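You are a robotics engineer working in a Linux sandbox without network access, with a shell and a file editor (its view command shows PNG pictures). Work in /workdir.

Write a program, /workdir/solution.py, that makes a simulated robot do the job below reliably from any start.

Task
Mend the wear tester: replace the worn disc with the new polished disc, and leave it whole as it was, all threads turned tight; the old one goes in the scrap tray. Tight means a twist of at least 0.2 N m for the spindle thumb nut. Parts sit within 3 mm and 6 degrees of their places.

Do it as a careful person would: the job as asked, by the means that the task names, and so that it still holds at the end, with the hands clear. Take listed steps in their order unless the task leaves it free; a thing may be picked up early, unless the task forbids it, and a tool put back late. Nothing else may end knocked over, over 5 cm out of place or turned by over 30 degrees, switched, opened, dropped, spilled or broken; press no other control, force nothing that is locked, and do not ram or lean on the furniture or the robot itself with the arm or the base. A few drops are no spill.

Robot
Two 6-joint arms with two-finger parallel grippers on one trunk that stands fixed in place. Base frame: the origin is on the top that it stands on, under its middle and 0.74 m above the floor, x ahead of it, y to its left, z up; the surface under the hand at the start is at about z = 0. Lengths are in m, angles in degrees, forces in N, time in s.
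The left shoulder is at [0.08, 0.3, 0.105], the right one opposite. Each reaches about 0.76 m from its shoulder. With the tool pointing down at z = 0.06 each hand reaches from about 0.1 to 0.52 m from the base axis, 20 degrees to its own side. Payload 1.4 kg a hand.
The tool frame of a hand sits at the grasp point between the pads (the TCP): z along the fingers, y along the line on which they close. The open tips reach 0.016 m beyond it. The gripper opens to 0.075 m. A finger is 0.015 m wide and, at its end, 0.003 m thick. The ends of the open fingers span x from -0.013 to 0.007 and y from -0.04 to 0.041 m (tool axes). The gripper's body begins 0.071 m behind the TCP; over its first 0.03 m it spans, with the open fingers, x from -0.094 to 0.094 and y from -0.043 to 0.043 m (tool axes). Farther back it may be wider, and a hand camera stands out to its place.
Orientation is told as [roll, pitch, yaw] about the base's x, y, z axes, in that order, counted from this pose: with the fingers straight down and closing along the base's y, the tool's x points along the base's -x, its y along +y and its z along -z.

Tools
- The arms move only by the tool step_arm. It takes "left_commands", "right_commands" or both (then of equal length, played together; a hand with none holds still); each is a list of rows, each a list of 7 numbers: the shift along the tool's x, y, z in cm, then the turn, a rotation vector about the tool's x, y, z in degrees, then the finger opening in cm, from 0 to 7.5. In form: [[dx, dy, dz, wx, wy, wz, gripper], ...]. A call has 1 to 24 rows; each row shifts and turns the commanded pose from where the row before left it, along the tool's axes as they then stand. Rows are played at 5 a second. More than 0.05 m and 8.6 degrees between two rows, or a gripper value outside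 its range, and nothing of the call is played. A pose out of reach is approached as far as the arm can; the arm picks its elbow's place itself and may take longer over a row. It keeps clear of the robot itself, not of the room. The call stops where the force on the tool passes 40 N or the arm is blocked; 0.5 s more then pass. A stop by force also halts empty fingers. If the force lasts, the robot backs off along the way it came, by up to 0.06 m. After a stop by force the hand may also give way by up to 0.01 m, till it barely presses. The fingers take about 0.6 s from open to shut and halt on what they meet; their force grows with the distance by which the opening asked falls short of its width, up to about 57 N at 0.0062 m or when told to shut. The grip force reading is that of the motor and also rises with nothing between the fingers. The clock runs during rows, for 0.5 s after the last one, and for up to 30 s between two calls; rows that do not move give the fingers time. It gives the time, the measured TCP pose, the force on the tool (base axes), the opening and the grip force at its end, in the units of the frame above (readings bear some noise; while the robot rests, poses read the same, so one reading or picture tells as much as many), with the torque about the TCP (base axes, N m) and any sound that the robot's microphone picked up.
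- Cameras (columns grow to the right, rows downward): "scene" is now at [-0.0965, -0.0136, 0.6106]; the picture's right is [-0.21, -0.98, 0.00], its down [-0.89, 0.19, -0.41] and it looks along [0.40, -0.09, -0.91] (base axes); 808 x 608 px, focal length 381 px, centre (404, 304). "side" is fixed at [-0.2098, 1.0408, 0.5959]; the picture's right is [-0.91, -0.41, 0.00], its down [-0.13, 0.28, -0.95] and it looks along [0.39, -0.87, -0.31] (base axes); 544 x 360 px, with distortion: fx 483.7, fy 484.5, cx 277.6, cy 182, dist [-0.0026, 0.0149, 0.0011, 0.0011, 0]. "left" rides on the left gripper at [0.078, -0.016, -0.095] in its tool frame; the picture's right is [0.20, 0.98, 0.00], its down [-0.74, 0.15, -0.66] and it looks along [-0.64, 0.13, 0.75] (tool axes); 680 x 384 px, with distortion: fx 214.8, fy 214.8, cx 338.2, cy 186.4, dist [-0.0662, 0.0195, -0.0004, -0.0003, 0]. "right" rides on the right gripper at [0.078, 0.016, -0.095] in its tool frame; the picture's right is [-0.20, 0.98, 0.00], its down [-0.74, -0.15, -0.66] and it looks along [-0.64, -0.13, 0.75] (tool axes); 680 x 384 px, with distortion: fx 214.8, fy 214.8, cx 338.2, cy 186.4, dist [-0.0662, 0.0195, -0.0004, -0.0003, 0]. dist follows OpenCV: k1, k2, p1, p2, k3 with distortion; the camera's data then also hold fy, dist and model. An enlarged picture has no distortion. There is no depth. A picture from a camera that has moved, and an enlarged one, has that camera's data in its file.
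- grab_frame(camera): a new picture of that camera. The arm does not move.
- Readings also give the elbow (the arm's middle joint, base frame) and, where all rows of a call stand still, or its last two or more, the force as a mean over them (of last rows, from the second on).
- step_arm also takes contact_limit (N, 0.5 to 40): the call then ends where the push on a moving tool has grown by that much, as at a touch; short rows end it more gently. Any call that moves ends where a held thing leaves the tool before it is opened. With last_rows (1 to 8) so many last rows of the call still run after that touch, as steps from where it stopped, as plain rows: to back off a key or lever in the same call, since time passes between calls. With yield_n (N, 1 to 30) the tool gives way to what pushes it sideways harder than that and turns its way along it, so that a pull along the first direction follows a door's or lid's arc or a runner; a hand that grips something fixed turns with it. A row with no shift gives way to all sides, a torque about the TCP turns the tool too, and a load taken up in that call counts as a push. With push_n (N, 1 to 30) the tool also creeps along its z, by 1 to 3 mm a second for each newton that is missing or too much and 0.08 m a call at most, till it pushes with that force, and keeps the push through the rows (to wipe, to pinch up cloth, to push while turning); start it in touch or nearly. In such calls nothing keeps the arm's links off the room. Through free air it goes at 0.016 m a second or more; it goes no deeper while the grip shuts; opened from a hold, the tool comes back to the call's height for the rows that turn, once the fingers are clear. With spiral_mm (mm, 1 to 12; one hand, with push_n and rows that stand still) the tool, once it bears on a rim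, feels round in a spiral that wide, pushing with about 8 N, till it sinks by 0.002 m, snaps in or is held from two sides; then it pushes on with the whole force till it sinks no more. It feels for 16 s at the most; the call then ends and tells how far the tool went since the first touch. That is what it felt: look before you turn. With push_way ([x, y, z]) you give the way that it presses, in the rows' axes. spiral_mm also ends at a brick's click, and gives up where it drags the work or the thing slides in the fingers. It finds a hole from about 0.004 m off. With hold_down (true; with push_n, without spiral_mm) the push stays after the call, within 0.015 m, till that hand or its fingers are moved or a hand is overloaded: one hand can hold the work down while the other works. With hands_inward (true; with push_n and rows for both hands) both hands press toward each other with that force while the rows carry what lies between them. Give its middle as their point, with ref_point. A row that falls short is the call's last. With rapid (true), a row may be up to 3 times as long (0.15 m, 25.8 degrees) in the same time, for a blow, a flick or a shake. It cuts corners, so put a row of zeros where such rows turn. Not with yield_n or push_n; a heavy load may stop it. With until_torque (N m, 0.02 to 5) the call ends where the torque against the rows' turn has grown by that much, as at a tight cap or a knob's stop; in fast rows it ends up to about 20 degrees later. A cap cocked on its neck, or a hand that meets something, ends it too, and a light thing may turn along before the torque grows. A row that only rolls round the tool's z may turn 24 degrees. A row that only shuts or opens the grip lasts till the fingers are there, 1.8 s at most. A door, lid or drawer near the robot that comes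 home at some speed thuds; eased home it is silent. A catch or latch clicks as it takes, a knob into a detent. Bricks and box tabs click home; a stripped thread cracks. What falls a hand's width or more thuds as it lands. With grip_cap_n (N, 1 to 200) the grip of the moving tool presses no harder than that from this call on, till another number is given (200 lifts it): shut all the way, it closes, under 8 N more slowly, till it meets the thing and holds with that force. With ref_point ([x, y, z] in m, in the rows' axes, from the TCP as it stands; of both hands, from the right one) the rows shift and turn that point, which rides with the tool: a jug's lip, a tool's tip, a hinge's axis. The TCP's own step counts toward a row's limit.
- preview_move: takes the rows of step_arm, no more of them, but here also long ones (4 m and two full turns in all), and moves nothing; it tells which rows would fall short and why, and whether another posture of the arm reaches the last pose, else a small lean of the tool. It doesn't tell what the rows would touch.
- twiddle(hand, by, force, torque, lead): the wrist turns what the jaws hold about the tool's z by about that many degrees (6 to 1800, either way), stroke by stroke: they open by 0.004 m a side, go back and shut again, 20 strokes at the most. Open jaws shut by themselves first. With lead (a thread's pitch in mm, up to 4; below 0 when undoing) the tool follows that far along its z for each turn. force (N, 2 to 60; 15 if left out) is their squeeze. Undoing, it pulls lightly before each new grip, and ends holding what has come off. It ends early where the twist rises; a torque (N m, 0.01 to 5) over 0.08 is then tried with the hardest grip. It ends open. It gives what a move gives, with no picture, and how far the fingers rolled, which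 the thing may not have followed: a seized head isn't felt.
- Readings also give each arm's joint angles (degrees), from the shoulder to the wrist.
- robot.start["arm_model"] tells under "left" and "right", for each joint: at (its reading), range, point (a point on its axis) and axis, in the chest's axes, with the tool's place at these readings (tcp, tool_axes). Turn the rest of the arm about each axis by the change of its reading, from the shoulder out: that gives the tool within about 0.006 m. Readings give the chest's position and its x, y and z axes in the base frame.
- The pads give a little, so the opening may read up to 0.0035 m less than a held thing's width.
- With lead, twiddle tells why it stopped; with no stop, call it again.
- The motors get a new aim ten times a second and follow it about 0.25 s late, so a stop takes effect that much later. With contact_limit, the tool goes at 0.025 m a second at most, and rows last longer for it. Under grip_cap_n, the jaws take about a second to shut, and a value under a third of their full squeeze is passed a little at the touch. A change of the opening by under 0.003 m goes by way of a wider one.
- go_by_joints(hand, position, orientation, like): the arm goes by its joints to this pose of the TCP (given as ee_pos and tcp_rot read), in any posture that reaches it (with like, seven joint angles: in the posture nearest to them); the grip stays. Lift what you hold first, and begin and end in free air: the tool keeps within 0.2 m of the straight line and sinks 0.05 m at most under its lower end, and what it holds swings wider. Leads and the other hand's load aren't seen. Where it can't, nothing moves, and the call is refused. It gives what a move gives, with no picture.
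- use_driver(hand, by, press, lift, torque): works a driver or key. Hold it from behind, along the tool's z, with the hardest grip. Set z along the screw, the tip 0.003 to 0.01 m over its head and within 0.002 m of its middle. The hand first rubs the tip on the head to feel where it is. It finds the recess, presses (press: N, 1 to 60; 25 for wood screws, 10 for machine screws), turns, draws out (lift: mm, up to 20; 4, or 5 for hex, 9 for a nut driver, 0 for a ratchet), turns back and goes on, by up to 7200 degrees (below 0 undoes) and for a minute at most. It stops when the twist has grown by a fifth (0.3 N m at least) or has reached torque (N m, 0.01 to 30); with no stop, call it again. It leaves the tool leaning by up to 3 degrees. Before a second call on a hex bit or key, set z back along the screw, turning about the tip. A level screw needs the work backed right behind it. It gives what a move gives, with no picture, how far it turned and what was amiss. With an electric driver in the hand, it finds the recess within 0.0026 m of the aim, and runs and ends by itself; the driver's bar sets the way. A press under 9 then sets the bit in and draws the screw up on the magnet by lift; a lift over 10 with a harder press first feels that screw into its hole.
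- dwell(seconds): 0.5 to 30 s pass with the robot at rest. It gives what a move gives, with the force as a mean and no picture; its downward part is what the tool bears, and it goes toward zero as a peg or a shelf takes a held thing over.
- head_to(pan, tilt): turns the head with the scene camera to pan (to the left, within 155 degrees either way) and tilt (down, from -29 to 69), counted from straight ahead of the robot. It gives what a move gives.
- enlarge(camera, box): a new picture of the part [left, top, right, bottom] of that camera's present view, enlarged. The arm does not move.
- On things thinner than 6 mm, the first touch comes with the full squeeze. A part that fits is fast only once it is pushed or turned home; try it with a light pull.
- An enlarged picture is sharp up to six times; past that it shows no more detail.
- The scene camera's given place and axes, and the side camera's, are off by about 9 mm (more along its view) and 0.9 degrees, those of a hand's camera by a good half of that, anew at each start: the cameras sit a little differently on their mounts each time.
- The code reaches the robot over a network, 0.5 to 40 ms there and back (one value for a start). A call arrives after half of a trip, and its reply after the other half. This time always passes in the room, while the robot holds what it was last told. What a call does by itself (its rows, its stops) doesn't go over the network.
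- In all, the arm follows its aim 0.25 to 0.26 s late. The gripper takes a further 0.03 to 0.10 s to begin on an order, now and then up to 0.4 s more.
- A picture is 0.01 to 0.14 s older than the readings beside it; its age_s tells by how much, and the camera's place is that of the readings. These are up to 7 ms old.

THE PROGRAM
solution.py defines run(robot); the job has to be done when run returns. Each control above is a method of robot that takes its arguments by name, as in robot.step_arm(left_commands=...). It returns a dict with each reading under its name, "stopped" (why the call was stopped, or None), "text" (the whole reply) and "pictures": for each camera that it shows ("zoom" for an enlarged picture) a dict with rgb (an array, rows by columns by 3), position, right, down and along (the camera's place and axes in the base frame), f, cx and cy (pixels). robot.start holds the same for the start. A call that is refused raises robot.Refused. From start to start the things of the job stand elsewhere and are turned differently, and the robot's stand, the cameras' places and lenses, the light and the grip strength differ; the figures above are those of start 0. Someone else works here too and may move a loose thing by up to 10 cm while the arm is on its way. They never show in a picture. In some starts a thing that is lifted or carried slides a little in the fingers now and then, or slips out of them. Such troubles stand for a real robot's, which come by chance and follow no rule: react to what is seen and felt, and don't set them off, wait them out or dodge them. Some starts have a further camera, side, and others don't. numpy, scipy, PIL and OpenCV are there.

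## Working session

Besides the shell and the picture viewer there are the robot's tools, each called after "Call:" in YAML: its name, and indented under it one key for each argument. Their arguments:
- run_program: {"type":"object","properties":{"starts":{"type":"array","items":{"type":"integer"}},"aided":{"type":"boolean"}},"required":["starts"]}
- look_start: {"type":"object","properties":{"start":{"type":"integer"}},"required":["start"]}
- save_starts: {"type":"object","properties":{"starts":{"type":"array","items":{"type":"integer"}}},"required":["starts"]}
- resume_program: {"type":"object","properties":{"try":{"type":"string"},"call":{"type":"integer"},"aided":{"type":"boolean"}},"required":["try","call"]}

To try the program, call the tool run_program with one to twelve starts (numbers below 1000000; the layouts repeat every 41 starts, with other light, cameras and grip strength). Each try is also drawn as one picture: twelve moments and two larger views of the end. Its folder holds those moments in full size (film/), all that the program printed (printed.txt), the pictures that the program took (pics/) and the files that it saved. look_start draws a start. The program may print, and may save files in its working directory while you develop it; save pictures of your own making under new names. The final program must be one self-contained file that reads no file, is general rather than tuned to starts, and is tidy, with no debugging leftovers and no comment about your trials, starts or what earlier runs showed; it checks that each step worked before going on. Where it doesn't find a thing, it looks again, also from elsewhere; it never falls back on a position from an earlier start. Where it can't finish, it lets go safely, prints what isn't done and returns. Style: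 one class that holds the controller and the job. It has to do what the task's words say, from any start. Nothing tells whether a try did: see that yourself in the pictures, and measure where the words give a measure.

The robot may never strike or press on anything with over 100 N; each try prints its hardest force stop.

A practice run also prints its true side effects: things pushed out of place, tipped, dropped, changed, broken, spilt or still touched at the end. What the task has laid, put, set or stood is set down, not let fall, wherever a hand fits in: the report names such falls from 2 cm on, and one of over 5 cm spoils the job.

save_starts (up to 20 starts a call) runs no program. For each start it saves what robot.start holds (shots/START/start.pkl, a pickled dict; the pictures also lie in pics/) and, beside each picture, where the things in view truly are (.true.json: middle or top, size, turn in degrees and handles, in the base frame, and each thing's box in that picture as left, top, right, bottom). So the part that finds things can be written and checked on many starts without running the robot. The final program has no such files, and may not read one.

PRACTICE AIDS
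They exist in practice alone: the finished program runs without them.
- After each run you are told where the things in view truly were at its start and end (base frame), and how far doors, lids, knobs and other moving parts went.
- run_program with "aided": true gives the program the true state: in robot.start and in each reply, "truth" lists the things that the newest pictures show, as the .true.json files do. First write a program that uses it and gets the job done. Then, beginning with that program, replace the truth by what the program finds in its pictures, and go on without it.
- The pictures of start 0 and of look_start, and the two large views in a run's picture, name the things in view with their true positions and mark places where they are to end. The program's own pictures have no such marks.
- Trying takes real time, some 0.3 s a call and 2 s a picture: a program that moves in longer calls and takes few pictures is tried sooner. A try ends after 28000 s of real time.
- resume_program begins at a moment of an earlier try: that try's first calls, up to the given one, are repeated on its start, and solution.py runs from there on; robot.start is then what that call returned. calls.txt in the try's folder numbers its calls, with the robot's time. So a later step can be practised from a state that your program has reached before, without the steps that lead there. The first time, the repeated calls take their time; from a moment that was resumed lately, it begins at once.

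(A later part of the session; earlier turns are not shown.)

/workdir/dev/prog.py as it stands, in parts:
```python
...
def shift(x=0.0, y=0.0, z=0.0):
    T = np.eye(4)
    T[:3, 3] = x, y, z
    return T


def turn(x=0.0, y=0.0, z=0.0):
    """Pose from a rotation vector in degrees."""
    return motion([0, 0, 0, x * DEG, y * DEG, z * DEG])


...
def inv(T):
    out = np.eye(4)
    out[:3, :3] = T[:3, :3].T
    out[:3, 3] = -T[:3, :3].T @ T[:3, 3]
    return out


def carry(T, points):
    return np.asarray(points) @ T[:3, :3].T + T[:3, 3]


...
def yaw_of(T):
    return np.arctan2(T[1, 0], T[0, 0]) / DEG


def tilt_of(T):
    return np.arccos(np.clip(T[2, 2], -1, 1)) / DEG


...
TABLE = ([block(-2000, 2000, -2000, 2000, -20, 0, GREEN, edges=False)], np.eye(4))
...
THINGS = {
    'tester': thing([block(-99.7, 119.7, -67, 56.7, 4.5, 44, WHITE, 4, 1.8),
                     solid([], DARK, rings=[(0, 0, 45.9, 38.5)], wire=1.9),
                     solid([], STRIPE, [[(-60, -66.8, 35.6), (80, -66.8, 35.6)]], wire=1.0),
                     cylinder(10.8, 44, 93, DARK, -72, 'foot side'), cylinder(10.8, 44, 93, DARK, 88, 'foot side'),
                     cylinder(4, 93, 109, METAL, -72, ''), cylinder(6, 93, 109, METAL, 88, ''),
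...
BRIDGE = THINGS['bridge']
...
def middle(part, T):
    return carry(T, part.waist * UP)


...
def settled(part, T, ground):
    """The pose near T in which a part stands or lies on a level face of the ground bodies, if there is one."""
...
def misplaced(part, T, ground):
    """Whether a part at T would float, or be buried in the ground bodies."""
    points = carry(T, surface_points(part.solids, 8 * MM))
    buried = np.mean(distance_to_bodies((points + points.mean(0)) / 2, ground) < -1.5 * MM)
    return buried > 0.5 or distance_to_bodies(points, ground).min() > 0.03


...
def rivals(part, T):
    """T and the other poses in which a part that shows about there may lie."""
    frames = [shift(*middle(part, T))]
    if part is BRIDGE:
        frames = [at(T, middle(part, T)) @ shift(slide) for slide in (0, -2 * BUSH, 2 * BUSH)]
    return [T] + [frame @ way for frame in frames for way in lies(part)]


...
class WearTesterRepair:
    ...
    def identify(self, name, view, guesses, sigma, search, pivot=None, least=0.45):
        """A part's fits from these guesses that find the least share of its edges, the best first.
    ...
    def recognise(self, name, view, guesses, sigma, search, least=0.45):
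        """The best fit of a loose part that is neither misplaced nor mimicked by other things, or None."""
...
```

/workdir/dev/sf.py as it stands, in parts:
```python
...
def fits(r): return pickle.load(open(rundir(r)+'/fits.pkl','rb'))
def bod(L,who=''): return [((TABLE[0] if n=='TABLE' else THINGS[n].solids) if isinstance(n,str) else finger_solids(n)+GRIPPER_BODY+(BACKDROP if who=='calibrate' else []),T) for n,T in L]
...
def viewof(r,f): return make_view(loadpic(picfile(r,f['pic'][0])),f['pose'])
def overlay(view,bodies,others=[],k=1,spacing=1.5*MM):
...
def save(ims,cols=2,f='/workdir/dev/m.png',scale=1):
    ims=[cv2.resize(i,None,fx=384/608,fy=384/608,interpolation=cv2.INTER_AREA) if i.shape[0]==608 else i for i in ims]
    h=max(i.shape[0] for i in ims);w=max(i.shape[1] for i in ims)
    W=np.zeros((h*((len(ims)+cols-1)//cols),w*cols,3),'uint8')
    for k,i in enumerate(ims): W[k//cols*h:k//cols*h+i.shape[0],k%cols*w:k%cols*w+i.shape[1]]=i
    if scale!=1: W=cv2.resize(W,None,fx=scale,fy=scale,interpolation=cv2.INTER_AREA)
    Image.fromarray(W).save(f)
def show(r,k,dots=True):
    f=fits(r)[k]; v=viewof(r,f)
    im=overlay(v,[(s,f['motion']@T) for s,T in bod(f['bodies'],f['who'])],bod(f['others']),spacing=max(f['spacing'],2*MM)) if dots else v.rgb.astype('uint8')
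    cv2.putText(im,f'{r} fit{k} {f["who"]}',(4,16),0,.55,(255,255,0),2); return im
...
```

```bash
cd /workdir/dev; mkdir -p bak41; cp p?_*.py hook.py bak41/
cat > t54.py <<'E'
# regression: examine pictures of drop runs, with and without 55 deg guesses
from sf import *
import prog, time
TN={'worn disc':'worn disc','new disc':'polished disc','washer':'clamp washer','nut':'spindle thumb nut','weight':'pin weight'}
old=prog.lies
def new(part):
    if part is BRIDGE or part is THINGS['pin']: return old(part)
    ways=[turn()]+[turn(z=yaw)@turn(y=t) for t in (25,55) for yaw in range(0,360,90)]
    ways+=[turn(z=yaw)@turn(y=90) for yaw in range(0,180,30)]
    ways+=[way@turn(x=180) for way in ways if not part.reversible]
    return [way@shift(z=-part.waist) for way in ways]
class J(WearTesterRepair):
    def __init__(s,others): s.o=others
    def obstacles(s,hand,but=None): return s.o[:-1]
    def ground(s,name): return [b for b in s.o if any(b[0] is t.solids for t in THINGS.values())]+[TABLE]
runs=sorted(os.path.basename(p) for k in sys.argv[1:] for p in glob.glob(f'/workdir/runs/{k}_start*'))
for r in runs:
    F=fits(r); seen=set(); cnt=0
    for k,f in enumerate(F):
        name=f['bodies'][0][0]
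        if f['who']!='identify' or f['search']!=0.022 or name not in TN or f['pic'][0] in seen: continue
        seen.add(f['pic'][0]); t=f['truth'].get(TN[name])
        T=f['bodies'][0][1]; part=THINGS[name]
        off=np.linalg.norm(middle(part,T)-t['centre'])
        if off>0.04:
            cnt+=1
            if cnt>3: continue
        v=viewof(r,f); j=J(bod(f['others'])); out=[]
        for L in (old,new):
            prog.lies=L
            fit=j.recognise(name,v,prog.rivals(part,T),f['sigma'][:3]+[0.05,0.05,0.25] if False else [0.01,0.01,0.004,0.05,0.05,0.25],0.022)
            out.append('None' if fit is None else f'tilt {tilt_of(fit.pose):.0f} sh {fit.share:.2f} sc {fit.score:.0f} {fit.sure}')
        print(r,k,name,f'off {off*1e3:.0f} true {t["tilt"]}','|',out[0],'|',out[1] if out[1]!=out[0] else '=',flush=True)
E
(timeout 500 python3 t54.py 041 > /tmp/a.txt 2>&1 &) ; timeout 500 python3 t54.py 038 > /tmp/b.txt 2>&1; sleep 5; cat /tmp/a.txt /tmp/b.txt | cut -c1-150 | head -150
```

```text
041_start1 643 nut off 13 true 180 | tilt 180 sh 0.85 sc 9 True | =
041_start1 671 nut off 27 true 0 | None | =
041_start1 807 nut off 34 true 0 | tilt 0 sh 0.88 sc 4 True | =
041_start1 1300 worn disc off 44 true 150 | None | =
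041_start1 1517 worn disc off 24 true 150 | tilt 90 sh 0.85 sc 14 True | =
041_start1 1624 worn disc off 263 true 150 | None | tilt 58 sh 0.48 sc 3 False
041_start1 1636 worn disc off 20 true 150 | tilt 28 sh 0.79 sc 14 True | =
041_start1 1734 worn disc off 13 true 150 | tilt 28 sh 0.76 sc 11 True | =
041_start1 1833 worn disc off 8 true 150 | tilt 25 sh 0.90 sc 13 True | =
041_start1 1881 worn disc off 11 true 180 | tilt 0 sh 0.67 sc 3 False | =
041_start1 2270 worn disc off 26 true 180 | None | =
041_start1 2444 worn disc off 23 true 180 | tilt 90 sh 0.53 sc 3 False | =
041_start1 2941 worn disc off 11 true 180 | None | =
041_start1 3350 worn disc off 26 true 180 | None | =
041_start1 3733 worn disc off 173 true 180 | None | =
041_start10 139 washer off 2 true 0 | tilt 0 sh 0.79 sc 9 True | =
041_start10 298 nut off 3 true 0 | tilt 0 sh 0.90 sc 5 True | =
041_start10 367 weight off 2 true 0 | tilt 0 sh 0.91 sc 21 True | =
041_start13 64 washer off 2 true 180 | tilt 0 sh 0.72 sc 9 True | =
041_start13 255 new disc off 23 true 14 | tilt 15 sh 0.90 sc 19 True | =
041_start13 270 new disc off 12 true 0 | tilt 0 sh 0.85 sc 13 True | =
041_start13 353 weight off 1 true 0 | tilt 0 sh 0.90 sc 22 True | =
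041_start17 176 washer off 220 true 0 | None | =
041_start17 189 washer off 355 true 0 | None | =
041_start17 212 washer off 18 true 0 | tilt 0 sh 0.84 sc 13 True | =
041_start17 297 washer off 225 true 0 | None | =
041_start17 321 washer off 20 true 0 | tilt 0 sh 0.83 sc 13 True | =
041_start17 460 nut off 7 true 90 | tilt 90 sh 0.68 sc 1 False | =
041_start17 2245 nut off 21 true 0 | tilt 0 sh 0.99 sc 6 True | =
041_start19 92 washer off 3 true 0 | tilt 0 sh 0.82 sc 12 True | =
041_start19 184 nut off 2 true 0 | tilt 0 sh 0.91 sc 7 True | =
041_start20 130 nut off 9 true 0 | tilt 0 sh 0.87 sc 3 True | =
041_start22 599 worn disc off 8 true 50 | tilt 25 sh 0.51 sc 9 False | =
041_start22 1415 worn disc off 7 true 50 | tilt 90 sh 0.47 sc 3 False | =
041_start22 1902 worn disc off 165 true 90 | None | =
041_start22 2612 worn disc off 20 true 90 | tilt 22 sh 0.46 sc 4 False | =
041_start22 2827 worn disc off 166 true 90 | None | =
041_start22 3051 worn disc off 25 true 90 | tilt 90 sh 0.47 sc 3 False | =
041_start22 3185 worn disc off 135 true 90 | None | =
041_start22 4167 worn disc off 23 true 90 | tilt 90 sh 0.76 sc 19 True | =
041_start22 4184 worn disc off 7 true 0 | tilt 0 sh 0.90 sc 9 True | =
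041_start22 4257 new disc off 6 true 180 | tilt 0 sh 0.94 sc 24 True | =
041_start22 4331 weight off 6 true 0 | tilt 0 sh 0.92 sc 20 True | =
041_start24 2433 new disc off 15 true 180 | tilt 0 sh 0.88 sc 20 True | =
041_start3 35 weight off 10 true 180 | tilt 0 sh 0.91 sc 26 True | =
041_start3 148 washer off 9 true 0 | tilt 0 sh 0.78 sc 10 True | =
041_start3 214 weight off 10 true 180 | tilt 0 sh 0.90 sc 26 True | =
041_start34 93 washer off 2 true 0 | tilt 0 sh 0.74 sc 13 True | =
041_start34 238 weight off 16 true 0 | tilt 0 sh 0.92 sc 25 True | =
041_start38 97 weight off 16 true 90 | tilt 90 sh 0.78 sc 13 True | =
038_start12 106 washer off 10 true 90 | tilt 90 sh 0.67 sc 5 False | =
038_start12 186 washer off 22 true 90 | tilt 90 sh 0.67 sc 5 False | =
038_start12 873 washer off 67 true 90 | None | =
038_start12 890 washer off 18 true 0 | tilt 0 sh 0.87 sc 13 True | =
038_start12 934 washer off 11 true 0 | tilt 0 sh 0.81 sc 11 True | =
038_start12 1050 nut off 9 true 0 | tilt 0 sh 0.86 sc 3 True | =
038_start12 1271 weight off 8 true 0 | tilt 0 sh 0.91 sc 21 True | =
038_start17 312 new disc off 12 true 0 | tilt 0 sh 0.84 sc 24 True | =
038_start17 403 washer off 9 true 90 | tilt 90 sh 0.66 sc 3 False | =
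038_start17 495 washer off 23 true 90 | tilt 90 sh 0.86 sc 8 True | =
038_start17 513 washer off 2 true 0 | tilt 0 sh 0.77 sc 8 True | =
038_start17 595 washer off 14 true 0 | None | tilt 30 sh 0.53 sc 1 False
038_start17 676 washer off 11 true 0 | tilt 17 sh 0.64 sc 1 False | tilt 31 sh 0.59 sc 1 False
038_start17 764 washer off 26 true 0 | tilt 0 sh 0.74 sc 8 True | =
038_start17 830 weight off 8 true 0 | tilt 0 sh 0.93 sc 26 True | =
038_start21 102 worn disc off 60 true 15 | tilt 32 sh 0.54 sc 5 False | =
038_start26 30 weight off 5 true 0 | tilt 0 sh 0.93 sc 23 True | =
038_start26 161 weight off 6 true 0 | tilt 0 sh 0.92 sc 23 True | =
038_start29 150 worn disc off 11 true 167 | tilt 20 sh 0.68 sc 3 False | tilt 37 sh 0.66 sc 4 False
038_start29 163 worn disc off 119 true 167 | tilt 101 sh 0.53 sc 4 False | =
038_start29 301 worn disc off 128 true 167 | tilt 90 sh 0.59 sc 5 False | =
038_start29 387 worn disc off 2 true 167 | tilt 14 sh 0.66 sc 2 False | =
038_start29 495 worn disc off 21 true 167 | tilt 106 sh 0.60 sc 3 False | =
038_start29 980 weight off 11 true 0 | tilt 0 sh 0.91 sc 27 True | =
038_start31 32 weight off 17 true 0 | tilt 0 sh 0.92 sc 26 True | =
038_start31 169 nut off 15 true 90 | tilt 90 sh 0.75 sc 8 True | =
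038_start31 197 nut off 15 true 90 | tilt 90 sh 0.77 sc 4 True | =
038_start31 223 nut off 17 true 180 | tilt 180 sh 0.96 sc 9 True | =
038_start32 32 weight off 24 true 0 | tilt 0 sh 0.84 sc 16 True | =
038_start32 186 nut off 22 true 0 | tilt 0 sh 0.78 sc 3 True | =
038_start32 277 new disc off 20 true 180 | tilt 18 sh 0.50 sc 1 False | tilt 35 sh 0.71 sc 4 True
038_start32 949 washer off 20 true 0 | tilt 0 sh 0.81 sc 12 True | =
038_start37 30 weight off 15 true 0 | tilt 0 sh 0.91 sc 23 True | =
038_start37 144 washer off 8 true 0 | tilt 0 sh 0.84 sc 13 True | =
038_start4 275 nut off 6 true 0 | tilt 0 sh 0.91 sc 7 True | =
038_start4 382 nut off 6 true 0 | tilt 0 sh 0.91 sc 7 True | =
038_start4 524 nut off 204 true 0 | None | =
038_start4 635 nut off 6 true 0 | tilt 0 sh 0.92 sc 6 True | =
038_start6 35 weight off 6 true 0 | tilt 0 sh 0.74 sc 12 True | =
038_start6 65 weight off 1 true 90 | tilt 90 sh 0.86 sc 13 True | =
038_start6 80 weight off 8 true 0 | tilt 0 sh 0.92 sc 26 True | =
038_start6 133 washer off 2 true 0 | tilt 0 sh 0.71 sc 12 True | =
038_start6 241 washer off 1 true 0 | tilt 0 sh 0.85 sc 15 True | =
038_start7 152 washer off 26 true 180 | tilt 0 sh 0.65 sc 7 False | =
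038_start7 165 washer off 85 true 180 | None | =
038_start7 372 washer off 681 true 180 | None | =
038_start7 928 washer off 156 true 180 | None | =
038_start7 1675 worn disc off 24 true 0 | tilt 0 sh 0.70 sc 9 True | =
038_start7 1748 worn disc off 24 true 0 | tilt 0 sh 0.93 sc 15 True | =
038_start8 119 new disc off 16 true 17 | tilt 16 sh 0.83 sc 17 True | =
038_start8 197 nut off 12 true 0 | tilt 0 sh 0.88 sc 3 True | =
038_start8 267 weight off 13 true 0 | tilt 0 sh 0.89 sc 24 True | =
```

```bash
cd /workdir/dev; rm -f m.png; python3 - <<'E'
from sf import *
ims=[show('041_start1',k,d) for k,d in ((1833,True),(1881,False),(2270,False),(2941,False))]+[show('041_start22',k,False) for k in (599,1415)]
save(ims,3,scale=0.72)
E
```

```text
(no output)
```

View /workdir/dev/m.png

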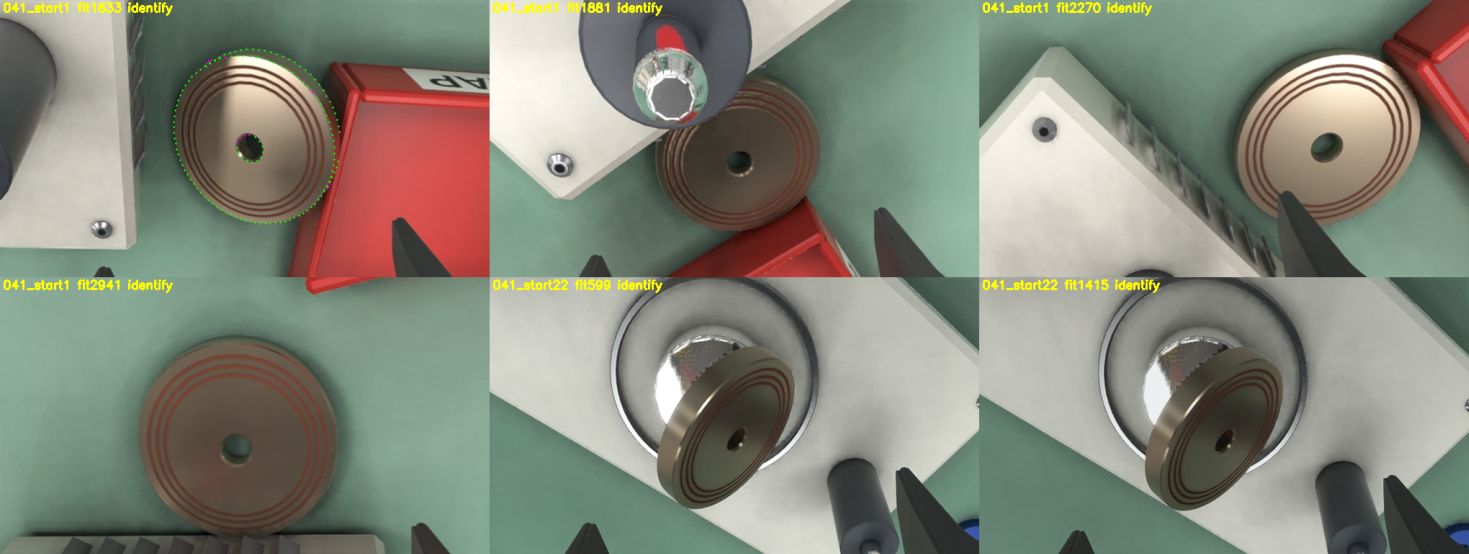

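```bash
cd /workdir/dev; cat ev.sh; grep -n "TEST DROP\|== worn" ../runs/041_start1/log.txt | head; awk '/TEST DROP \(.worn/{f=1} f' ../runs/041_start1/log.txt | grep -v "identify\|way gaps" | cut -c1-190 | head -90
```

```text
#!/bin/bash
# ev.sh run fromregex [n] : main events
grep -A9000 -E "$2" ../runs/$1/log.txt | grep -v "STOP None" | grep -E '^== pin|!! #|found|examined|plan|STOP|fingers 0|parking|touch|Error' | uniq -f2 | sed -E 's/ cpu [0-9.]+//; s/ +/ /g; s/\(right hand\).*limit//' | cut -c1-${W:-140} | head -${3:-30}
47:!! TEST DROP ('bridge', 'table') #42
222:!! TEST DROP ('nut', 'table') #207
332:== worn disc -> tray #279 t=654.1
342:!! TEST DROP ('worn disc', 'tray') #290
347:== worn disc -> tray #293 t=687.3
610:== worn disc -> tray #391 t=911.8
682:== worn disc -> tray #431 t=1029.8
742:== worn disc -> tray #461 t=1088.1
802:== worn disc -> tray #492 t=1145.8
1216:== worn disc -> tray #654 t=1488.6
!! TEST DROP ('worn disc', 'tray') #290
  #291 step_arm {} STOP None {'heard': 'thud'} F[-0.7, 0.0, -1.4] M[0.0, 0.01, -0.02] gap 0.0
!! #291 the worn disc slipped out of the fingers
!! back off #291
  #292 fingers 56 gap 56.0 force 0.2 F[-0.5, 0.7, -1.0]
== worn disc -> tray #293 t=687.3
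  #294 travel left [ 50 200 210 -20   0   0] cpu 0.8 gaps [89. 14.] from [ 89. 128.] to [152.  14.] n 23
  #296 travel right [ 41 337 158  -9   0   0] cpu 2.5 gaps [32.  8.] from [160.  12.] to [32. 54.] n 26
  #297 fit837 look_at ['tester', 'TABLE'] d[0.3 -0.1 0.7|-0.1 0.0 0.0] share 0.96 n 554 merit 0.66 ev 280
  #299 travel right [ 69 438 102 -10   0   0] cpu 0.1 gaps [35. 56.] from [35. 56.] to [ 46. 106.] n 10
  #300 fit840 look_at ['tray', 'TABLE'] d[9.3 8.8 7.3|5.3 7.4 -5.1] share 0.68 n 243 merit 0.41 ev 85
  #306 travel right [ 58 384 124  -7   0   0] cpu 0.0 gaps [ 28. 107.] from [ 38. 107.] to [ 28. 120.] n 4
  #307 fit886 look_at ['tester', 'TABLE'] d[8.1 -0.8 0.9|0.4 0.3 -0.3] share 0.83 n 322 merit 0.49 ev 121
  #314 travel right [-45 200 210 -20   0  90] cpu 2.1 gaps [ 36. -17.] from [ 29. 117.] to [134. -17.] n 32
  #326 travel right [ 10 200 210 -20   0 -90] cpu 1.0 gaps [125. -14.] from [136. -14.] to [125.  44.] n 33
  #337 travel right [-45 200 210 -20   0   0] cpu 0.1 gaps [132.  16.] from [126.  40.] to [159.  16.] n 19
  #348 travel right [ 45 200 210 -20   0   0] cpu 0.5 gaps [115. -12.] from [159.  28.] to [115.  -9.] n 20
  #358 examine worn disc table mid [ 0.229 -0.002  0.029] tilt 90 yaw 125 | truth [0.244, 0.038, 0.018] tilt 150 yaw 140.0
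  #359 travel right [ 60 303  99   0   0 -50] cpu 0.1 gaps [27. -6.] from [112. -16.] to [ 27. 119.] n 15
  #360 examined None
  #361 travel right [  0 200 210 -20   0   0] cpu 0.1 gaps [31. 14.] from [ 24. 111.] to [142.  14.] n 19
  #372 travel right [ 80 200 210 -20   0   0] cpu 0.8 gaps [ 49. -23.] from [141.   6.] to [ 49. -23.] n 15
  #382 examine worn disc table mid [0.256 0.017 0.017] tilt 28 yaw -79 | truth [0.244, 0.038, 0.018] tilt 150 yaw 140.0
  #383 travel right [ 58 333 157  -9   0   0] cpu 0.0 gaps [31. -8.] from [ 38. -20.] to [ 31. 124.] n 10
  #384 examined mid [0.262 0.011 0.029] tilt 90 yaw -136 sh 0.85 sc 13.6 True |  truth [0.244, 0.038, 0.018] tilt 150 yaw 140.0
  #384 found worn disc table mid [0.262 0.011 0.029] tilt 90 yaw -136 | truth [0.244, 0.038, 0.018] tilt 150 yaw 140.0
  plan merit -11.6 left [-55 348  34 -40  -6  17] w 58 down 12->0 cpu 0.6
  #386 travel right [-50 200 210 -20   0   0] cpu 2.1 gaps [60. -6.] from [ 40. 119.] to [158.  11.] n 27
  #388 travel left [-54 310  78 -40  -7  16] cpu 0.1 gaps [25. 13.] from [151.  14.] to [25. 74.] n 25
  #389 fit1529 look_at ['worn disc', 'TABLE'] d[-2.7 21.3 12.3|-3.1 -0.0 1.1] share 0.38 n 45 merit 0.17 ev 0
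!! #389 the worn disc is not where it was
!! back off #389
  #390 fingers 95 gap 75.0 force 0.0 F[-0.4, 0.1, 1.3]
== worn disc -> tray #391 t=911.8
  #393 travel left [ 50 200 210 -20   0   0] cpu 0.3 gaps [44. 14.] from [37. 76.] to [152.  14.] n 25
  #395 travel right [ 41 337 158  -9   0   0] cpu 1.8 gaps [32.  8.] from [159.  12.] to [32. 54.] n 26
  #396 fit1530 look_at ['tester', 'TABLE'] d[0.3 0.3 -0.2|0.0 -0.1 0.1] share 0.96 n 555 merit 0.66 ev 280
  #398 travel right [ 69 438 102 -10   0   0] cpu 0.0 gaps [44. 64.] from [44. 56.] to [ 46. 106.] n 9
  #399 fit1533 look_at ['tray', 'TABLE'] d[16.3 19.7 11.9|4.6 6.6 -4.8] share 0.64 n 218 merit 0.40 ev 76
  #406 travel right [ 56 370 123 -12   0   0] cpu 0.0 gaps [ 20. 106.] from [ 47. 106.] to [ 20. 118.] n 5
  #411 examine worn disc table mid [0.043 0.207 0.019] tilt 34 yaw 90 | truth [0.244, 0.038, 0.018] tilt 150 yaw 140.0
  #413 travel right [-50 200 210 -20   0   0] cpu 3.1 gaps [28. -4.] from [ 23. 109.] to [158.  11.] n 30
  #415 travel left [-101  170  109    0    0  100] cpu 1.8 gaps [27.  4.] from [151.  16.] to [27. 16.] n 36
  #416 examined None
  #416 examine worn disc table mid [0.233 0.051 0.029] tilt 90 yaw -29 | truth [0.244, 0.038, 0.018] tilt 150 yaw 140.0
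  #418 travel left [ 50 200 210 -20   0   0] cpu 1.6 gaps [28.  8.] from [26. 16.] to [152.  14.] n 36
  #420 travel right [ 64 392  99 -11   0   0] cpu 3.0 gaps [34.  8.] from [151.   4.] to [ 34. 151.] n 32
  #421 examined mid [0.232 0.042 0.017] tilt 28 yaw -80 sh 0.79 sc 13.7 True |  truth [0.244, 0.038, 0.018] tilt 150 yaw 140.0
  #421 found worn disc table mid [0.232 0.042 0.017] tilt 28 yaw -80 | truth [0.244, 0.038, 0.018] tilt 150 yaw 140.0
  plan merit 9.6 right [ 63 383  24  -7 -11 -98] w 58 down 0->0 cpu 0.6
  #422 travel right [ 65 376  76  -7 -11 -99] cpu 0.2 gaps [25. 98.] from [ 33. 153.] to [25. 98.] n 22
  #423 fit1648 look_at ['worn disc', 'TABLE'] d[-0.8 -5.7 -4.1|1.5 -0.8 -1.2] share 0.73 n 166 merit 0.24 ev 14
  #424 descend z 44.4 calls 1 miss[1.3 -0.3 -6.1|-0.1 -0.2 0.1] trim[-0.5 1.2 -2.5|-0.5 -0.2 -0.2] F[0.9, 1.8, 4.7]
  #425 fit1649 look_at ['worn disc', 'TABLE'] d[-0.3 -4.1 1.3|-1.1 2.1 -0.3] share 0.61 n 147 merit 0.20 ev 3
  #428 descend z 23.9 calls 3 miss[3.4 -4.2 -27.8|-2.0 -0.2 -0.5] trim[5.9 -4.1 -15.0|-0.9 1.2 -0.8] F[-5.7, 2.3, 20.3]
  #429 fingers 0 gap 4.2 force 54.0 F[-12.6, -5.3, 20.1]
!! #429 the worn disc is not where it was
!! back off #429
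  #430 fingers 56 gap 56.2 force 1.5 F[-6.6, 1.9, 21.5]
== worn disc -> tray #431 t=1029.8
  #433 travel right [ 41 337 158 -15   0   0] cpu 0.2 gaps [20. 61.] from [ 11. 121.] to [32. 61.] n 25
  #434 fit1650 look_at ['tester', 'TABLE'] d[1.7 0.1 -1.8|0.1 -0.1 -0.2] share 0.98 n 518 merit 0.69 ev 273
  #436 travel right [ 71 456 102 -18   0   0] cpu 0.1 gaps [41. 84.] from [26. 87.] to [49. 85.] n 13
  #437 fit1653 look_at ['tray', 'TABLE'] d[-3.2 -0.5 2.6|0.3 -1.4 -1.0] share 0.74 n 236 merit 0.46 ev 93
  #444 travel right [ 65 380  88  -6   0   0] cpu 0.0 gaps [ 28. 100.] from [51. 86.] to [ 28. 144.] n 5
  #449 examine worn disc table mid [0.233 0.044 0.017] tilt 28 yaw -83 | truth [0.244, 0.038, 0.018] tilt 150 yaw 140.0
  #450 travel right [ 63 385  87  -7   0   0] cpu 0.0 gaps [ 26. 154.] from [ 27. 144.] to [ 26. 154.] n 2
  #451 examined mid [0.231 0.042 0.017] tilt 28 yaw -80 sh 0.76 sc 11.1 True |  truth [0.244, 0.038, 0.018] tilt 150 yaw 140.0
  #451 found worn disc table mid [0.231 0.042 0.017] tilt 28 yaw -80 | truth [0.244, 0.038, 0.018] tilt 150 yaw 140.0
  plan merit 8.8 right [ 64 381  23  -6 -20 -98] w 58 down 6->0 cpu 0.6
  #452 travel right [  67  376   76   -5  -20 -101] cpu 0.2 gaps [24. 75.] from [ 23. 154.] to [25. 75.] n 22
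  #453 fit1746 look_at ['worn disc', 'TABLE'] d[17.2 -7.0 6.9|-5.1 10.9 -1.1] share 0.59 n 91 merit 0.26 ev 15
  #454 descend z 48.5 calls 1 miss[0.3 0.6 0.3|0.5 0.1 0.4] trim[-0.7 0.7 0.5|-0.1 -0.4 -0.2] F[0.5, 2.3, -0.1]
  #455 fit1747 look_at ['worn disc', 'TABLE'] d[-1.3 0.2 1.8|-3.9 5.5 0.9] share 0.45 n 65 merit 0.22 ev 8
  #455 fit1748 look_at ['worn disc', 'TABLE'] d[-3.1 -13.4 11.4|-4.0 5.4 0.9] share 0.53 n 78 merit 0.27 ev 16
  #458 descend z 28.0 calls 3 miss[1.8 -2.6 -10.0|-1.6 -0.4 -0.3] trim[2.9 -1.9 -9.7|-0.6 -0.2 -0.2] F[-1.0, 1.4, 9.3]
  #459 fingers 0 gap 49.8 force 54.1 F[0.0, 3.8, 10.0]
!! #459 the worn disc is not where it was
!! back off #459
  #460 fingers 70 gap 69.9 force 0.1 F[-0.1, 2.3, 8.7]
== worn disc -> tray #461 t=1088.1
  #463 travel right [ 41 337 158 -16   0   0] cpu 0.4 gaps [12. 64.] from [  5. 112.] to [32. 64.] n 24
  #464 fit1749 look_at ['tester', 'TABLE'] d[-0.4 -0.2 -0.9|-0.1 -0.0 0.1] share 0.99 n 515 merit 0.71 ev 281
  #466 travel right [ 71 453 102 -16   0   0] cpu 0.1 gaps [37. 84.] from [22. 87.] to [50. 85.] n 13
  #467 fit1752 look_at ['tray', 'TABLE'] d[0.4 -0.1 0.6|0.0 0.3 0.2] share 0.70 n 242 merit 0.44 ev 90
  #474 travel right [ 63 366  92  -4   0  50] cpu 0.0 gaps [36. 91.] from [52. 86.] to [ 37. 136.] n 11
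  #479 examine worn disc table mid [0.237 0.04  0.016] tilt 26 yaw -83 | truth [0.244, 0.038, 0.018] tilt 150 yaw 140.0
  #480 travel right [ 63 384  86  -7   0   0] cpu 0.0 gaps [ 25. 130.] from [ 39. 136.] to [ 25. 156.] n 10
  #481 examined mid [0.232 0.041 0.015] tilt 25 yaw -81 sh 0.90 sc 12.7 True |  truth [0.244, 0.038, 0.018] tilt 150 yaw 140.0
  #481 found worn disc table mid [0.232 0.041 0.015] tilt 25 yaw -81 | truth [0.244, 0.038, 0.018] tilt 150 yaw 140.0
```

```bash
cd /workdir/dev; python3 - <<'E'
from sf import *
np.set_printoptions(precision=3,suppress=True)
F=fits('041_start1')
for k in (1517,1636,1734,1833,1881,2270,2941):
    f=F[k]; o=dict((n,T) for n,T in f['others'] if isinstance(n,str)); t=f['truth']
    B=o['tester']; b=t['wear tester base']; TB=shift(*b['centre'])@turn(z=b['yaw'])@shift(-.010,.00515,-.0545)
    print(k,'tray est',carry(inv(B),o['tray'][:3,3])[:2],'true',carry(inv(TB),np.array(t['scrap tray']['centre']))[:2],'yaw',round(yaw_of(o['tray'])%90),t['scrap tray']['yaw'],'disc guess',carry(inv(B),f['bodies'][0][1][:3,3]),'true',carry(inv(TB),np.array(t['worn disc']['centre'])))
E
```

```text
1517 tray est [-0.198  0.062] true [-0.225  0.067] yaw 55 -45.0 disc guess [-0.109  0.025  0.013] true [-0.139  0.029  0.017]
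1636 tray est [-0.222  0.071] true [-0.225  0.067] yaw 51 -45.0 disc guess [-0.146  0.029  0.029] true [-0.139  0.029  0.017]
1734 tray est [-0.222  0.068] true [-0.225  0.067] yaw 49 -45.0 disc guess [-0.144  0.028  0.013] true [-0.139  0.029  0.017]
1833 tray est [-0.222  0.069] true [-0.225  0.067] yaw 50 -45.0 disc guess [-0.139  0.028  0.012] true [-0.139  0.029  0.017]
1881 tray est [-0.222  0.069] true [-0.227  0.062] yaw 48 -45.0 disc guess [-0.137  0.016  0.   ] true [-0.137  0.016  0.003]
2270 tray est [-0.222  0.069] true [-0.227  0.062] yaw 48 -45.0 disc guess [-0.114 -0.002  0.   ] true [-0.137  0.016  0.003]
2941 tray est [-0.237  0.085] true [-0.24  0.08] yaw 56 -35.0 disc guess [-0.13   0.012  0.   ] true [-0.129  0.012  0.003]
```

```bash
cd /workdir/dev; rm -f m.png; python3 - <<'E'
from sf import *
import prog
np.set_printoptions(precision=3,suppress=True)
r='041_start1';F=fits(r)
class J(WearTesterRepair):
    def __init__(s,others): s.o=others
    def obstacles(s,hand,but=None): return s.o[:-1]
    def ground(s,name): return [b for b in s.o if any(b[0] is t.solids for t in THINGS.values())]+[TABLE]
ims=[]
for k in (2270,2941,3350):
    f=F[k]; v=viewof(r,f); j=J(bod(f['others'])); part=THINGS['worn disc']; T=f['bodies'][0][1]
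    fs=j.identify('worn disc',v,rivals(part,T),[0.01,0.01,0.004,0.05,0.05,0.25],0.022,least=0.2)
    for x in fs[:3]: print(k,x.d[:3]*1e3,tilt_of(x.seen).round(),x.share,x.count,x.evidence,x.score,misplaced(part,settled(part,x.seen,j.ground(0)),j.ground(0)))
    print(k,'first',f['share'],f['count'])
    ims.append(overlay(v,[(part.solids,f['motion']@T)]+[b for b in bod(f['others'])[:-1]],[]))
ims+=[show(r,k) for k in (1648,1649,1746)]
save(ims,3,scale=.72)
E
```

```text
2270 first 0.23157894736842105 44
2941 first 0.5378486055776892 135
3350 first 0.17901234567901234 29
```

View /workdir/dev/m.png

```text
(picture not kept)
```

```bash
cd /workdir/dev; cat p3_vision.py
```

```text
# ---------------------------------------------------------------- fitting shapes to pictures

def make_view(picture, pose=None):
    """A picture with its lens; pose is the camera's (x right, y down, z along the view)."""
    if pose is None:
        axes = np.array([picture['right'], picture['down'], picture['along']]).T
        pose = shift(*picture['position'])
        pose[:3, :3] = Rotation.from_matrix(axes).as_matrix()
    rgb = np.asarray(picture['rgb'], np.float32)
    return NS(rgb=rgb, pose=pose, dist=picture.get('dist'), size=np.array(rgb.shape[1::-1]),
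              f=np.array([picture['f'], picture.get('fy', picture['f'])]),
              c=np.array([picture['cx'], picture['cy']]) - 0.5)


def project(view, points):
    local = carry(inv(view.pose), points)
    xy = local[..., :2] / np.maximum(local[..., 2:], MM)
    if view.dist is not None:
        k1, k2, p1, p2, k3 = view.dist
        x, y = xy[..., 0], xy[..., 1]
        r2 = np.minimum(x * x + y * y, 6.0)
        gain = 1 + r2 * (k1 + r2 * (k2 + r2 * k3))
        xy = np.stack([x * gain + 2 * p1 * x * y + p2 * (r2 + 2 * x * x),
                       y * gain + 2 * p2 * x * y + p1 * (r2 + 2 * y * y)], -1)
    return xy * view.f + view.c


def in_picture(view, pixels, margin=0.0):
    return np.all((pixels >= margin) & (pixels <= view.size - 1 - margin), -1)


def magnification(view, points):
    """Pixels a metre at these points."""
    return view.f[0] / np.median(np.linalg.norm(points - view.pose[:3, 3], axis=-1))


def back_project(view, pixels, height):
    """Where the rays through these pixels meet a level plane."""
    xy = (np.asarray(pixels, float).reshape(-1, 2) - view.c) / view.f
    if view.dist is not None:
        xy = cv2.undistortPoints(xy[:, None], np.eye(3), np.array(view.dist, float))[:, 0]
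    rays = np.c_[xy, np.ones(len(xy))] @ view.pose[:3, :3].T
    eye = view.pose[:3, 3]
    return eye + rays * ((height - eye[2]) / np.minimum(rays[:, 2], -1e-6))[:, None]


def sample(image, pixels):
    grid = np.asarray(pixels, np.float32).reshape(len(pixels), -1, 2)
    values = cv2.remap(image, grid, None, cv2.INTER_LINEAR, borderMode=cv2.BORDER_REPLICATE)
    return values.reshape(np.shape(pixels)[:-1] + image.shape[2:])


def cast(bodies, eye, points, grow=0.0):
    """For rays from the eye through the points: the first hit (1 = at the point) and its colour."""
    first = np.full(len(points), np.inf)
    colour = np.full((len(points), 3), np.nan)
    for solids, T in bodies:
        origin = carry(inv(T), eye)
        rays = carry(inv(T), points) - origin
        for solid in solids:
            if solid.planes is None:
                continue
            slope = rays @ solid.planes[:, :3].T
            outside = solid.planes[:, :3] @ origin + solid.planes[:, 3] - grow
            t = -outside / np.where(np.abs(slope) < 1e-12, 1e-12, slope)
            entries = np.where(slope < 0, t, -np.inf)
            enter, leave = entries.max(1), np.where(slope < 0, np.inf, t).min(1)
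            hit = (enter < leave) & (enter > 0) & (enter < first)
            facing_up = solid.planes[entries[hit].argmax(1), :3] @ T[2, :3]
            first[hit] = enter[hit]
            colour[hit] = np.outer(0.75 + 0.25 * np.maximum(facing_up, 0), solid.colour)
    return first, colour


def contours(bodies, eye, spacing):
    """Points and tangents along the bodies' edges and silhouettes, and each point's solid."""
    points, tangents, owners = [], [], []
    for solids, T in bodies:
        origin = carry(inv(T), eye)
        for solid in solids:
            lines, curves = list(solid.lines), []
            if solid.barrel is not None:
                x, r0, r1, z0, z1 = solid.barrel
                away = origin[:2] - (x, 0)
                radius = r0 + (r1 - r0) * (origin[2] - z0) / (z1 - z0)
                spread = np.arccos(np.clip(radius / max(np.linalg.norm(away), 1e-9), -1, 1))
                for a in np.arctan2(away[1], away[0]) + np.array([spread, -spread]):
                    lines.append(np.array([(x + r * np.cos(a), r * np.sin(a), z) for r, z in ((r0, z0), (r1, z1))]))
            for a, b in lines:
                n = max(int(np.linalg.norm(b - a) / spacing + 0.37), 1)
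                curves.append((a + np.outer((np.arange(n) + 0.75) / (n + 0.5), b - a), np.tile(unit(b - a), (n, 1))))
            for x, y, z, radius in solid.rings:
                n = max(int(2 * np.pi * radius / spacing + 0.37), 12)
                cos, sin = np.cos(np.arange(n) * 2 * np.pi / n), np.sin(np.arange(n) * 2 * np.pi / n)
                curves.append((np.c_[x + radius * cos, y + radius * sin, np.full(n, z)], np.c_[-sin, cos, 0 * cos]))
            for curve, tangent in curves:
                for side in (1, -1) if solid.wire else (1,):
                    outward = unit(np.cross(side * tangent, curve - origin))
                    points.append(carry(T, curve + solid.wire * outward))
                    tangents.append(side * tangent @ T[:3, :3].T)
                    owners += [solid] * len(curve)
    return np.vstack(points), np.vstack(tangents), owners


def visible_edges(view, bodies, others, spacing):
    """Edge points of the bodies that this view shows, with the change of colour across each."""
    eye, scene = view.pose[:3, 3], bodies + others
    points, tangents, owners = contours(bodies, eye, spacing)
    ahead = (points - eye) @ view.pose[:3, 2] > 0.02
    index = np.flatnonzero(ahead & in_picture(view, project(view, points), 3))
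    wire = np.array([owners[i].wire for i in index])
    clearance = (cast(scene, eye, points[index], -0.35 * MM)[0] - 1) * np.linalg.norm(points[index] - eye, axis=1)
    index = index[clearance > -2 * wire]
    points, across = points[index], unit(np.cross(tangents[index], points[index] - eye))
    pixels = project(view, points)
    along = unit(project(view, points + 0.1 * MM * tangents[index]) - pixels)
    normal = np.c_[-along[:, 1], along[:, 0]]
    normal *= np.sign(np.sum(normal * (project(view, points + MM * across) - pixels), 1))[:, None]
    (far_a, colour_a), (far_b, colour_b) = (cast(scene, eye, points + side * 0.8 * MM * across) for side in (-1, 1))
    far_a, far_b = ((far - 1) * np.linalg.norm(points - eye, axis=1) for far in (far_a, far_b))
    keep = np.minimum(far_a, far_b) > -9 * MM
    for k, i in enumerate(index):
        if owners[i].wire:
            colour_a[k] = owners[i].colour
        elif owners[i].planes is None:
            colour_a[k] = np.nan
        elif owners[i].outline_only:
            keep[k] &= np.ptp(np.nan_to_num(unit(np.array([colour_a[k], colour_b[k]]))), axis=0).max() > 1e-6
    change = colour_b - colour_a
    keep &= ~(np.linalg.norm(change, axis=1) < 12)
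    return NS(index=index[keep], points=points[keep], pixels=pixels[keep], normal=normal[keep],
              along=along[keep], change=unit(change[keep]), rough=np.array([owners[i].rough for i in index[keep]]))


def edge_strength(gradient, change):
    """How well colour gradients (edge, place, rgb) match the expected changes; 0 to 1."""
    size = np.linalg.norm(gradient, axis=-1)
    signed = np.sum(gradient * change[:, None], -1)
    signed = np.where(signed > 0.45 * size, signed, 0.0)
    strength = np.where(np.isnan(change[:, :1]), 0.6 * size, signed)
    return strength / (strength + 12.0)


def match_edges(view, edges, reach):
    """Pixel offset along each normal to the best picture edge, and that edge's strength."""
    steps = np.arange(-reach - 3, reach + 3.01, 0.5)
    line = edges.pixels[:, None] + steps[:, None] * edges.normal[:, None]
    profile = sum(sample(view.rgb, line + k * edges.along[:, None]) for k in (-1.5, 0, 1.5)) / 3
    strength = edge_strength(2 * gaussian_filter1d(profile, 1.6, axis=1, order=1), edges.change)
    left, mid, right = strength[:, :-2], strength[:, 1:-1], strength[:, 2:]
    peaks = (mid > left) & (mid >= right) & (mid > 0.17) & (np.abs(steps[1:-1]) <= reach)
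    merit = peaks * mid * np.exp(-0.5 * (steps[1:-1] / (0.7 * reach)) ** 2)
    rows, best = np.arange(len(merit)), merit.argmax(1)
    a, b, c = left[rows, best], mid[rows, best], right[rows, best]
    fine = np.clip(0.25 * (a - c) / np.minimum(a - 2 * b + c, -1e-9), -0.25, 0.25)
    return steps[1:-1][best] + fine, np.where(merit[rows, best] > 0, b, 0.0)


def likely_shifts(view, edges, reach, count):
    """The picture shifts, up to reach pixels, at which the expected edges show best."""
    pick = np.linspace(0, len(edges.pixels) - 1, min(len(edges.pixels), 260)).astype(int)
    step = max(reach / 16, 1.0)
    soft = cv2.GaussianBlur(view.rgb, (0, 0), step)
    span = np.arange(-reach, reach + 0.01, step)
    grid = np.stack(np.meshgrid(span, span), -1).reshape(-1, 2)
    spots, reach_out = edges.pixels[pick, None] + grid, step * edges.normal[pick, None]
    gradient = (sample(soft, spots + reach_out) - sample(soft, spots - reach_out)) / 2
    score = edge_strength(gradient, edges.change[pick]).mean(0).reshape(len(span), -1)
    peaks = np.flatnonzero((score == maximum_filter(score, 5)) & (score > 0.75 * score.max()))
    return grid[peaks[np.argsort(-score.ravel()[peaks])][:count]]


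def pixel_jacobian(view, points, pivot):
    """Pixels per small motion of the points, the motion given in the pivot's frame."""
    base = project(view, points)
    moved = [carry(pivot @ motion(1e-5 * e) @ inv(pivot), points) for e in np.eye(6)]
    return np.stack([(project(view, m) - base) / 1e-5 for m in moved], -1)


def fit_shapes(view, bodies, others, pivot, sigma, search, spacing, enough=0.0):
    """Moves the bodies as one until their edges lie on those in the view.

    sigma is the expected error (3 shifts, 3 turns in the pivot's frame) and search the farthest
    that an edge may be off (m). Until it finds the share enough of the edges, it tries again from
    scattered poses. Gives the motion, the share of edges found and their number.
    """
    prior = np.diag(1 / np.square(sigma))

    def moved(d):
        D = pivot @ motion(d) @ inv(pivot)
        return D, [(solids, D @ T) for solids, T in bodies]

    def refine(d, reaches):
        for reach in reaches:
            D, now = moved(d)
            edges = visible_edges(view, now, others, spacing)
            if len(edges.points) == 0:
                return NS(d=d, motion=D, count=0, share=0.0, merit=0.0, evidence=0.0)
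            scale = max(0.55 * MM * magnification(view, edges.points), 1.0)
            offset, strength = match_edges(view, edges, reach * scale)
            J = pixel_jacobian(view, edges.points, at(pivot, carry(D, pivot[:3, 3])))
            J, offset = np.einsum('ni,nij->nj', edges.normal, J) / np.sqrt(scale), offset / np.sqrt(scale)
            step = np.zeros(6)
            for width in np.array([1.6, 1.2, 0.9, 0.7, 0.7]) * reach:
                weight = strength * np.maximum(1 - ((offset - J @ step) / width) ** 2, 0) ** 2
                information = J.T @ (weight[:, None] * J) + prior
                step = np.linalg.solve(information, J.T @ (weight * offset) - prior @ d)
            d = np.r_[d[:3] + step[:3], rotvec(motion(step) @ motion(d))]
        good = (strength > 0) & (np.abs(offset - J @ step) < np.maximum(edges.rough / (0.55 * MM) * np.sqrt(scale), 1))
        return NS(d=d, motion=moved(d)[0], count=int(good.sum()), share=good.mean(),
                  merit=weight.sum() / (len(good) + 20), evidence=weight.sum() - 0.2 * len(good))

    def attempt(d):
        edges, starts = visible_edges(view, moved(d)[1], others, spacing), [d]
        reach = search * magnification(view, edges.points) if len(edges.points) >= 8 else 0
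        if reach > 4:
            J = pixel_jacobian(view, edges.points, pivot)
            gain = np.linalg.solve(np.einsum('nij,nik->jk', J, J) / len(J) + prior, J.mean(0).T)
            starts += [d + gain @ s for s in likely_shifts(view, edges, reach, 3) if np.abs(s).max() > 2]
        best = max((refine(start, (7, 5, 3.5)) for start in starts), key=lambda found: found.merit)
        return refine(best.d, (3, 2.5, 2))

    best = attempt(np.zeros(6))
    for d in np.random.default_rng(0).normal(0, 1.5, (12, 6)) * sigma:
        if best.share < enough:
            best = max(best, attempt(d), key=lambda found: found.evidence)
    return best
```

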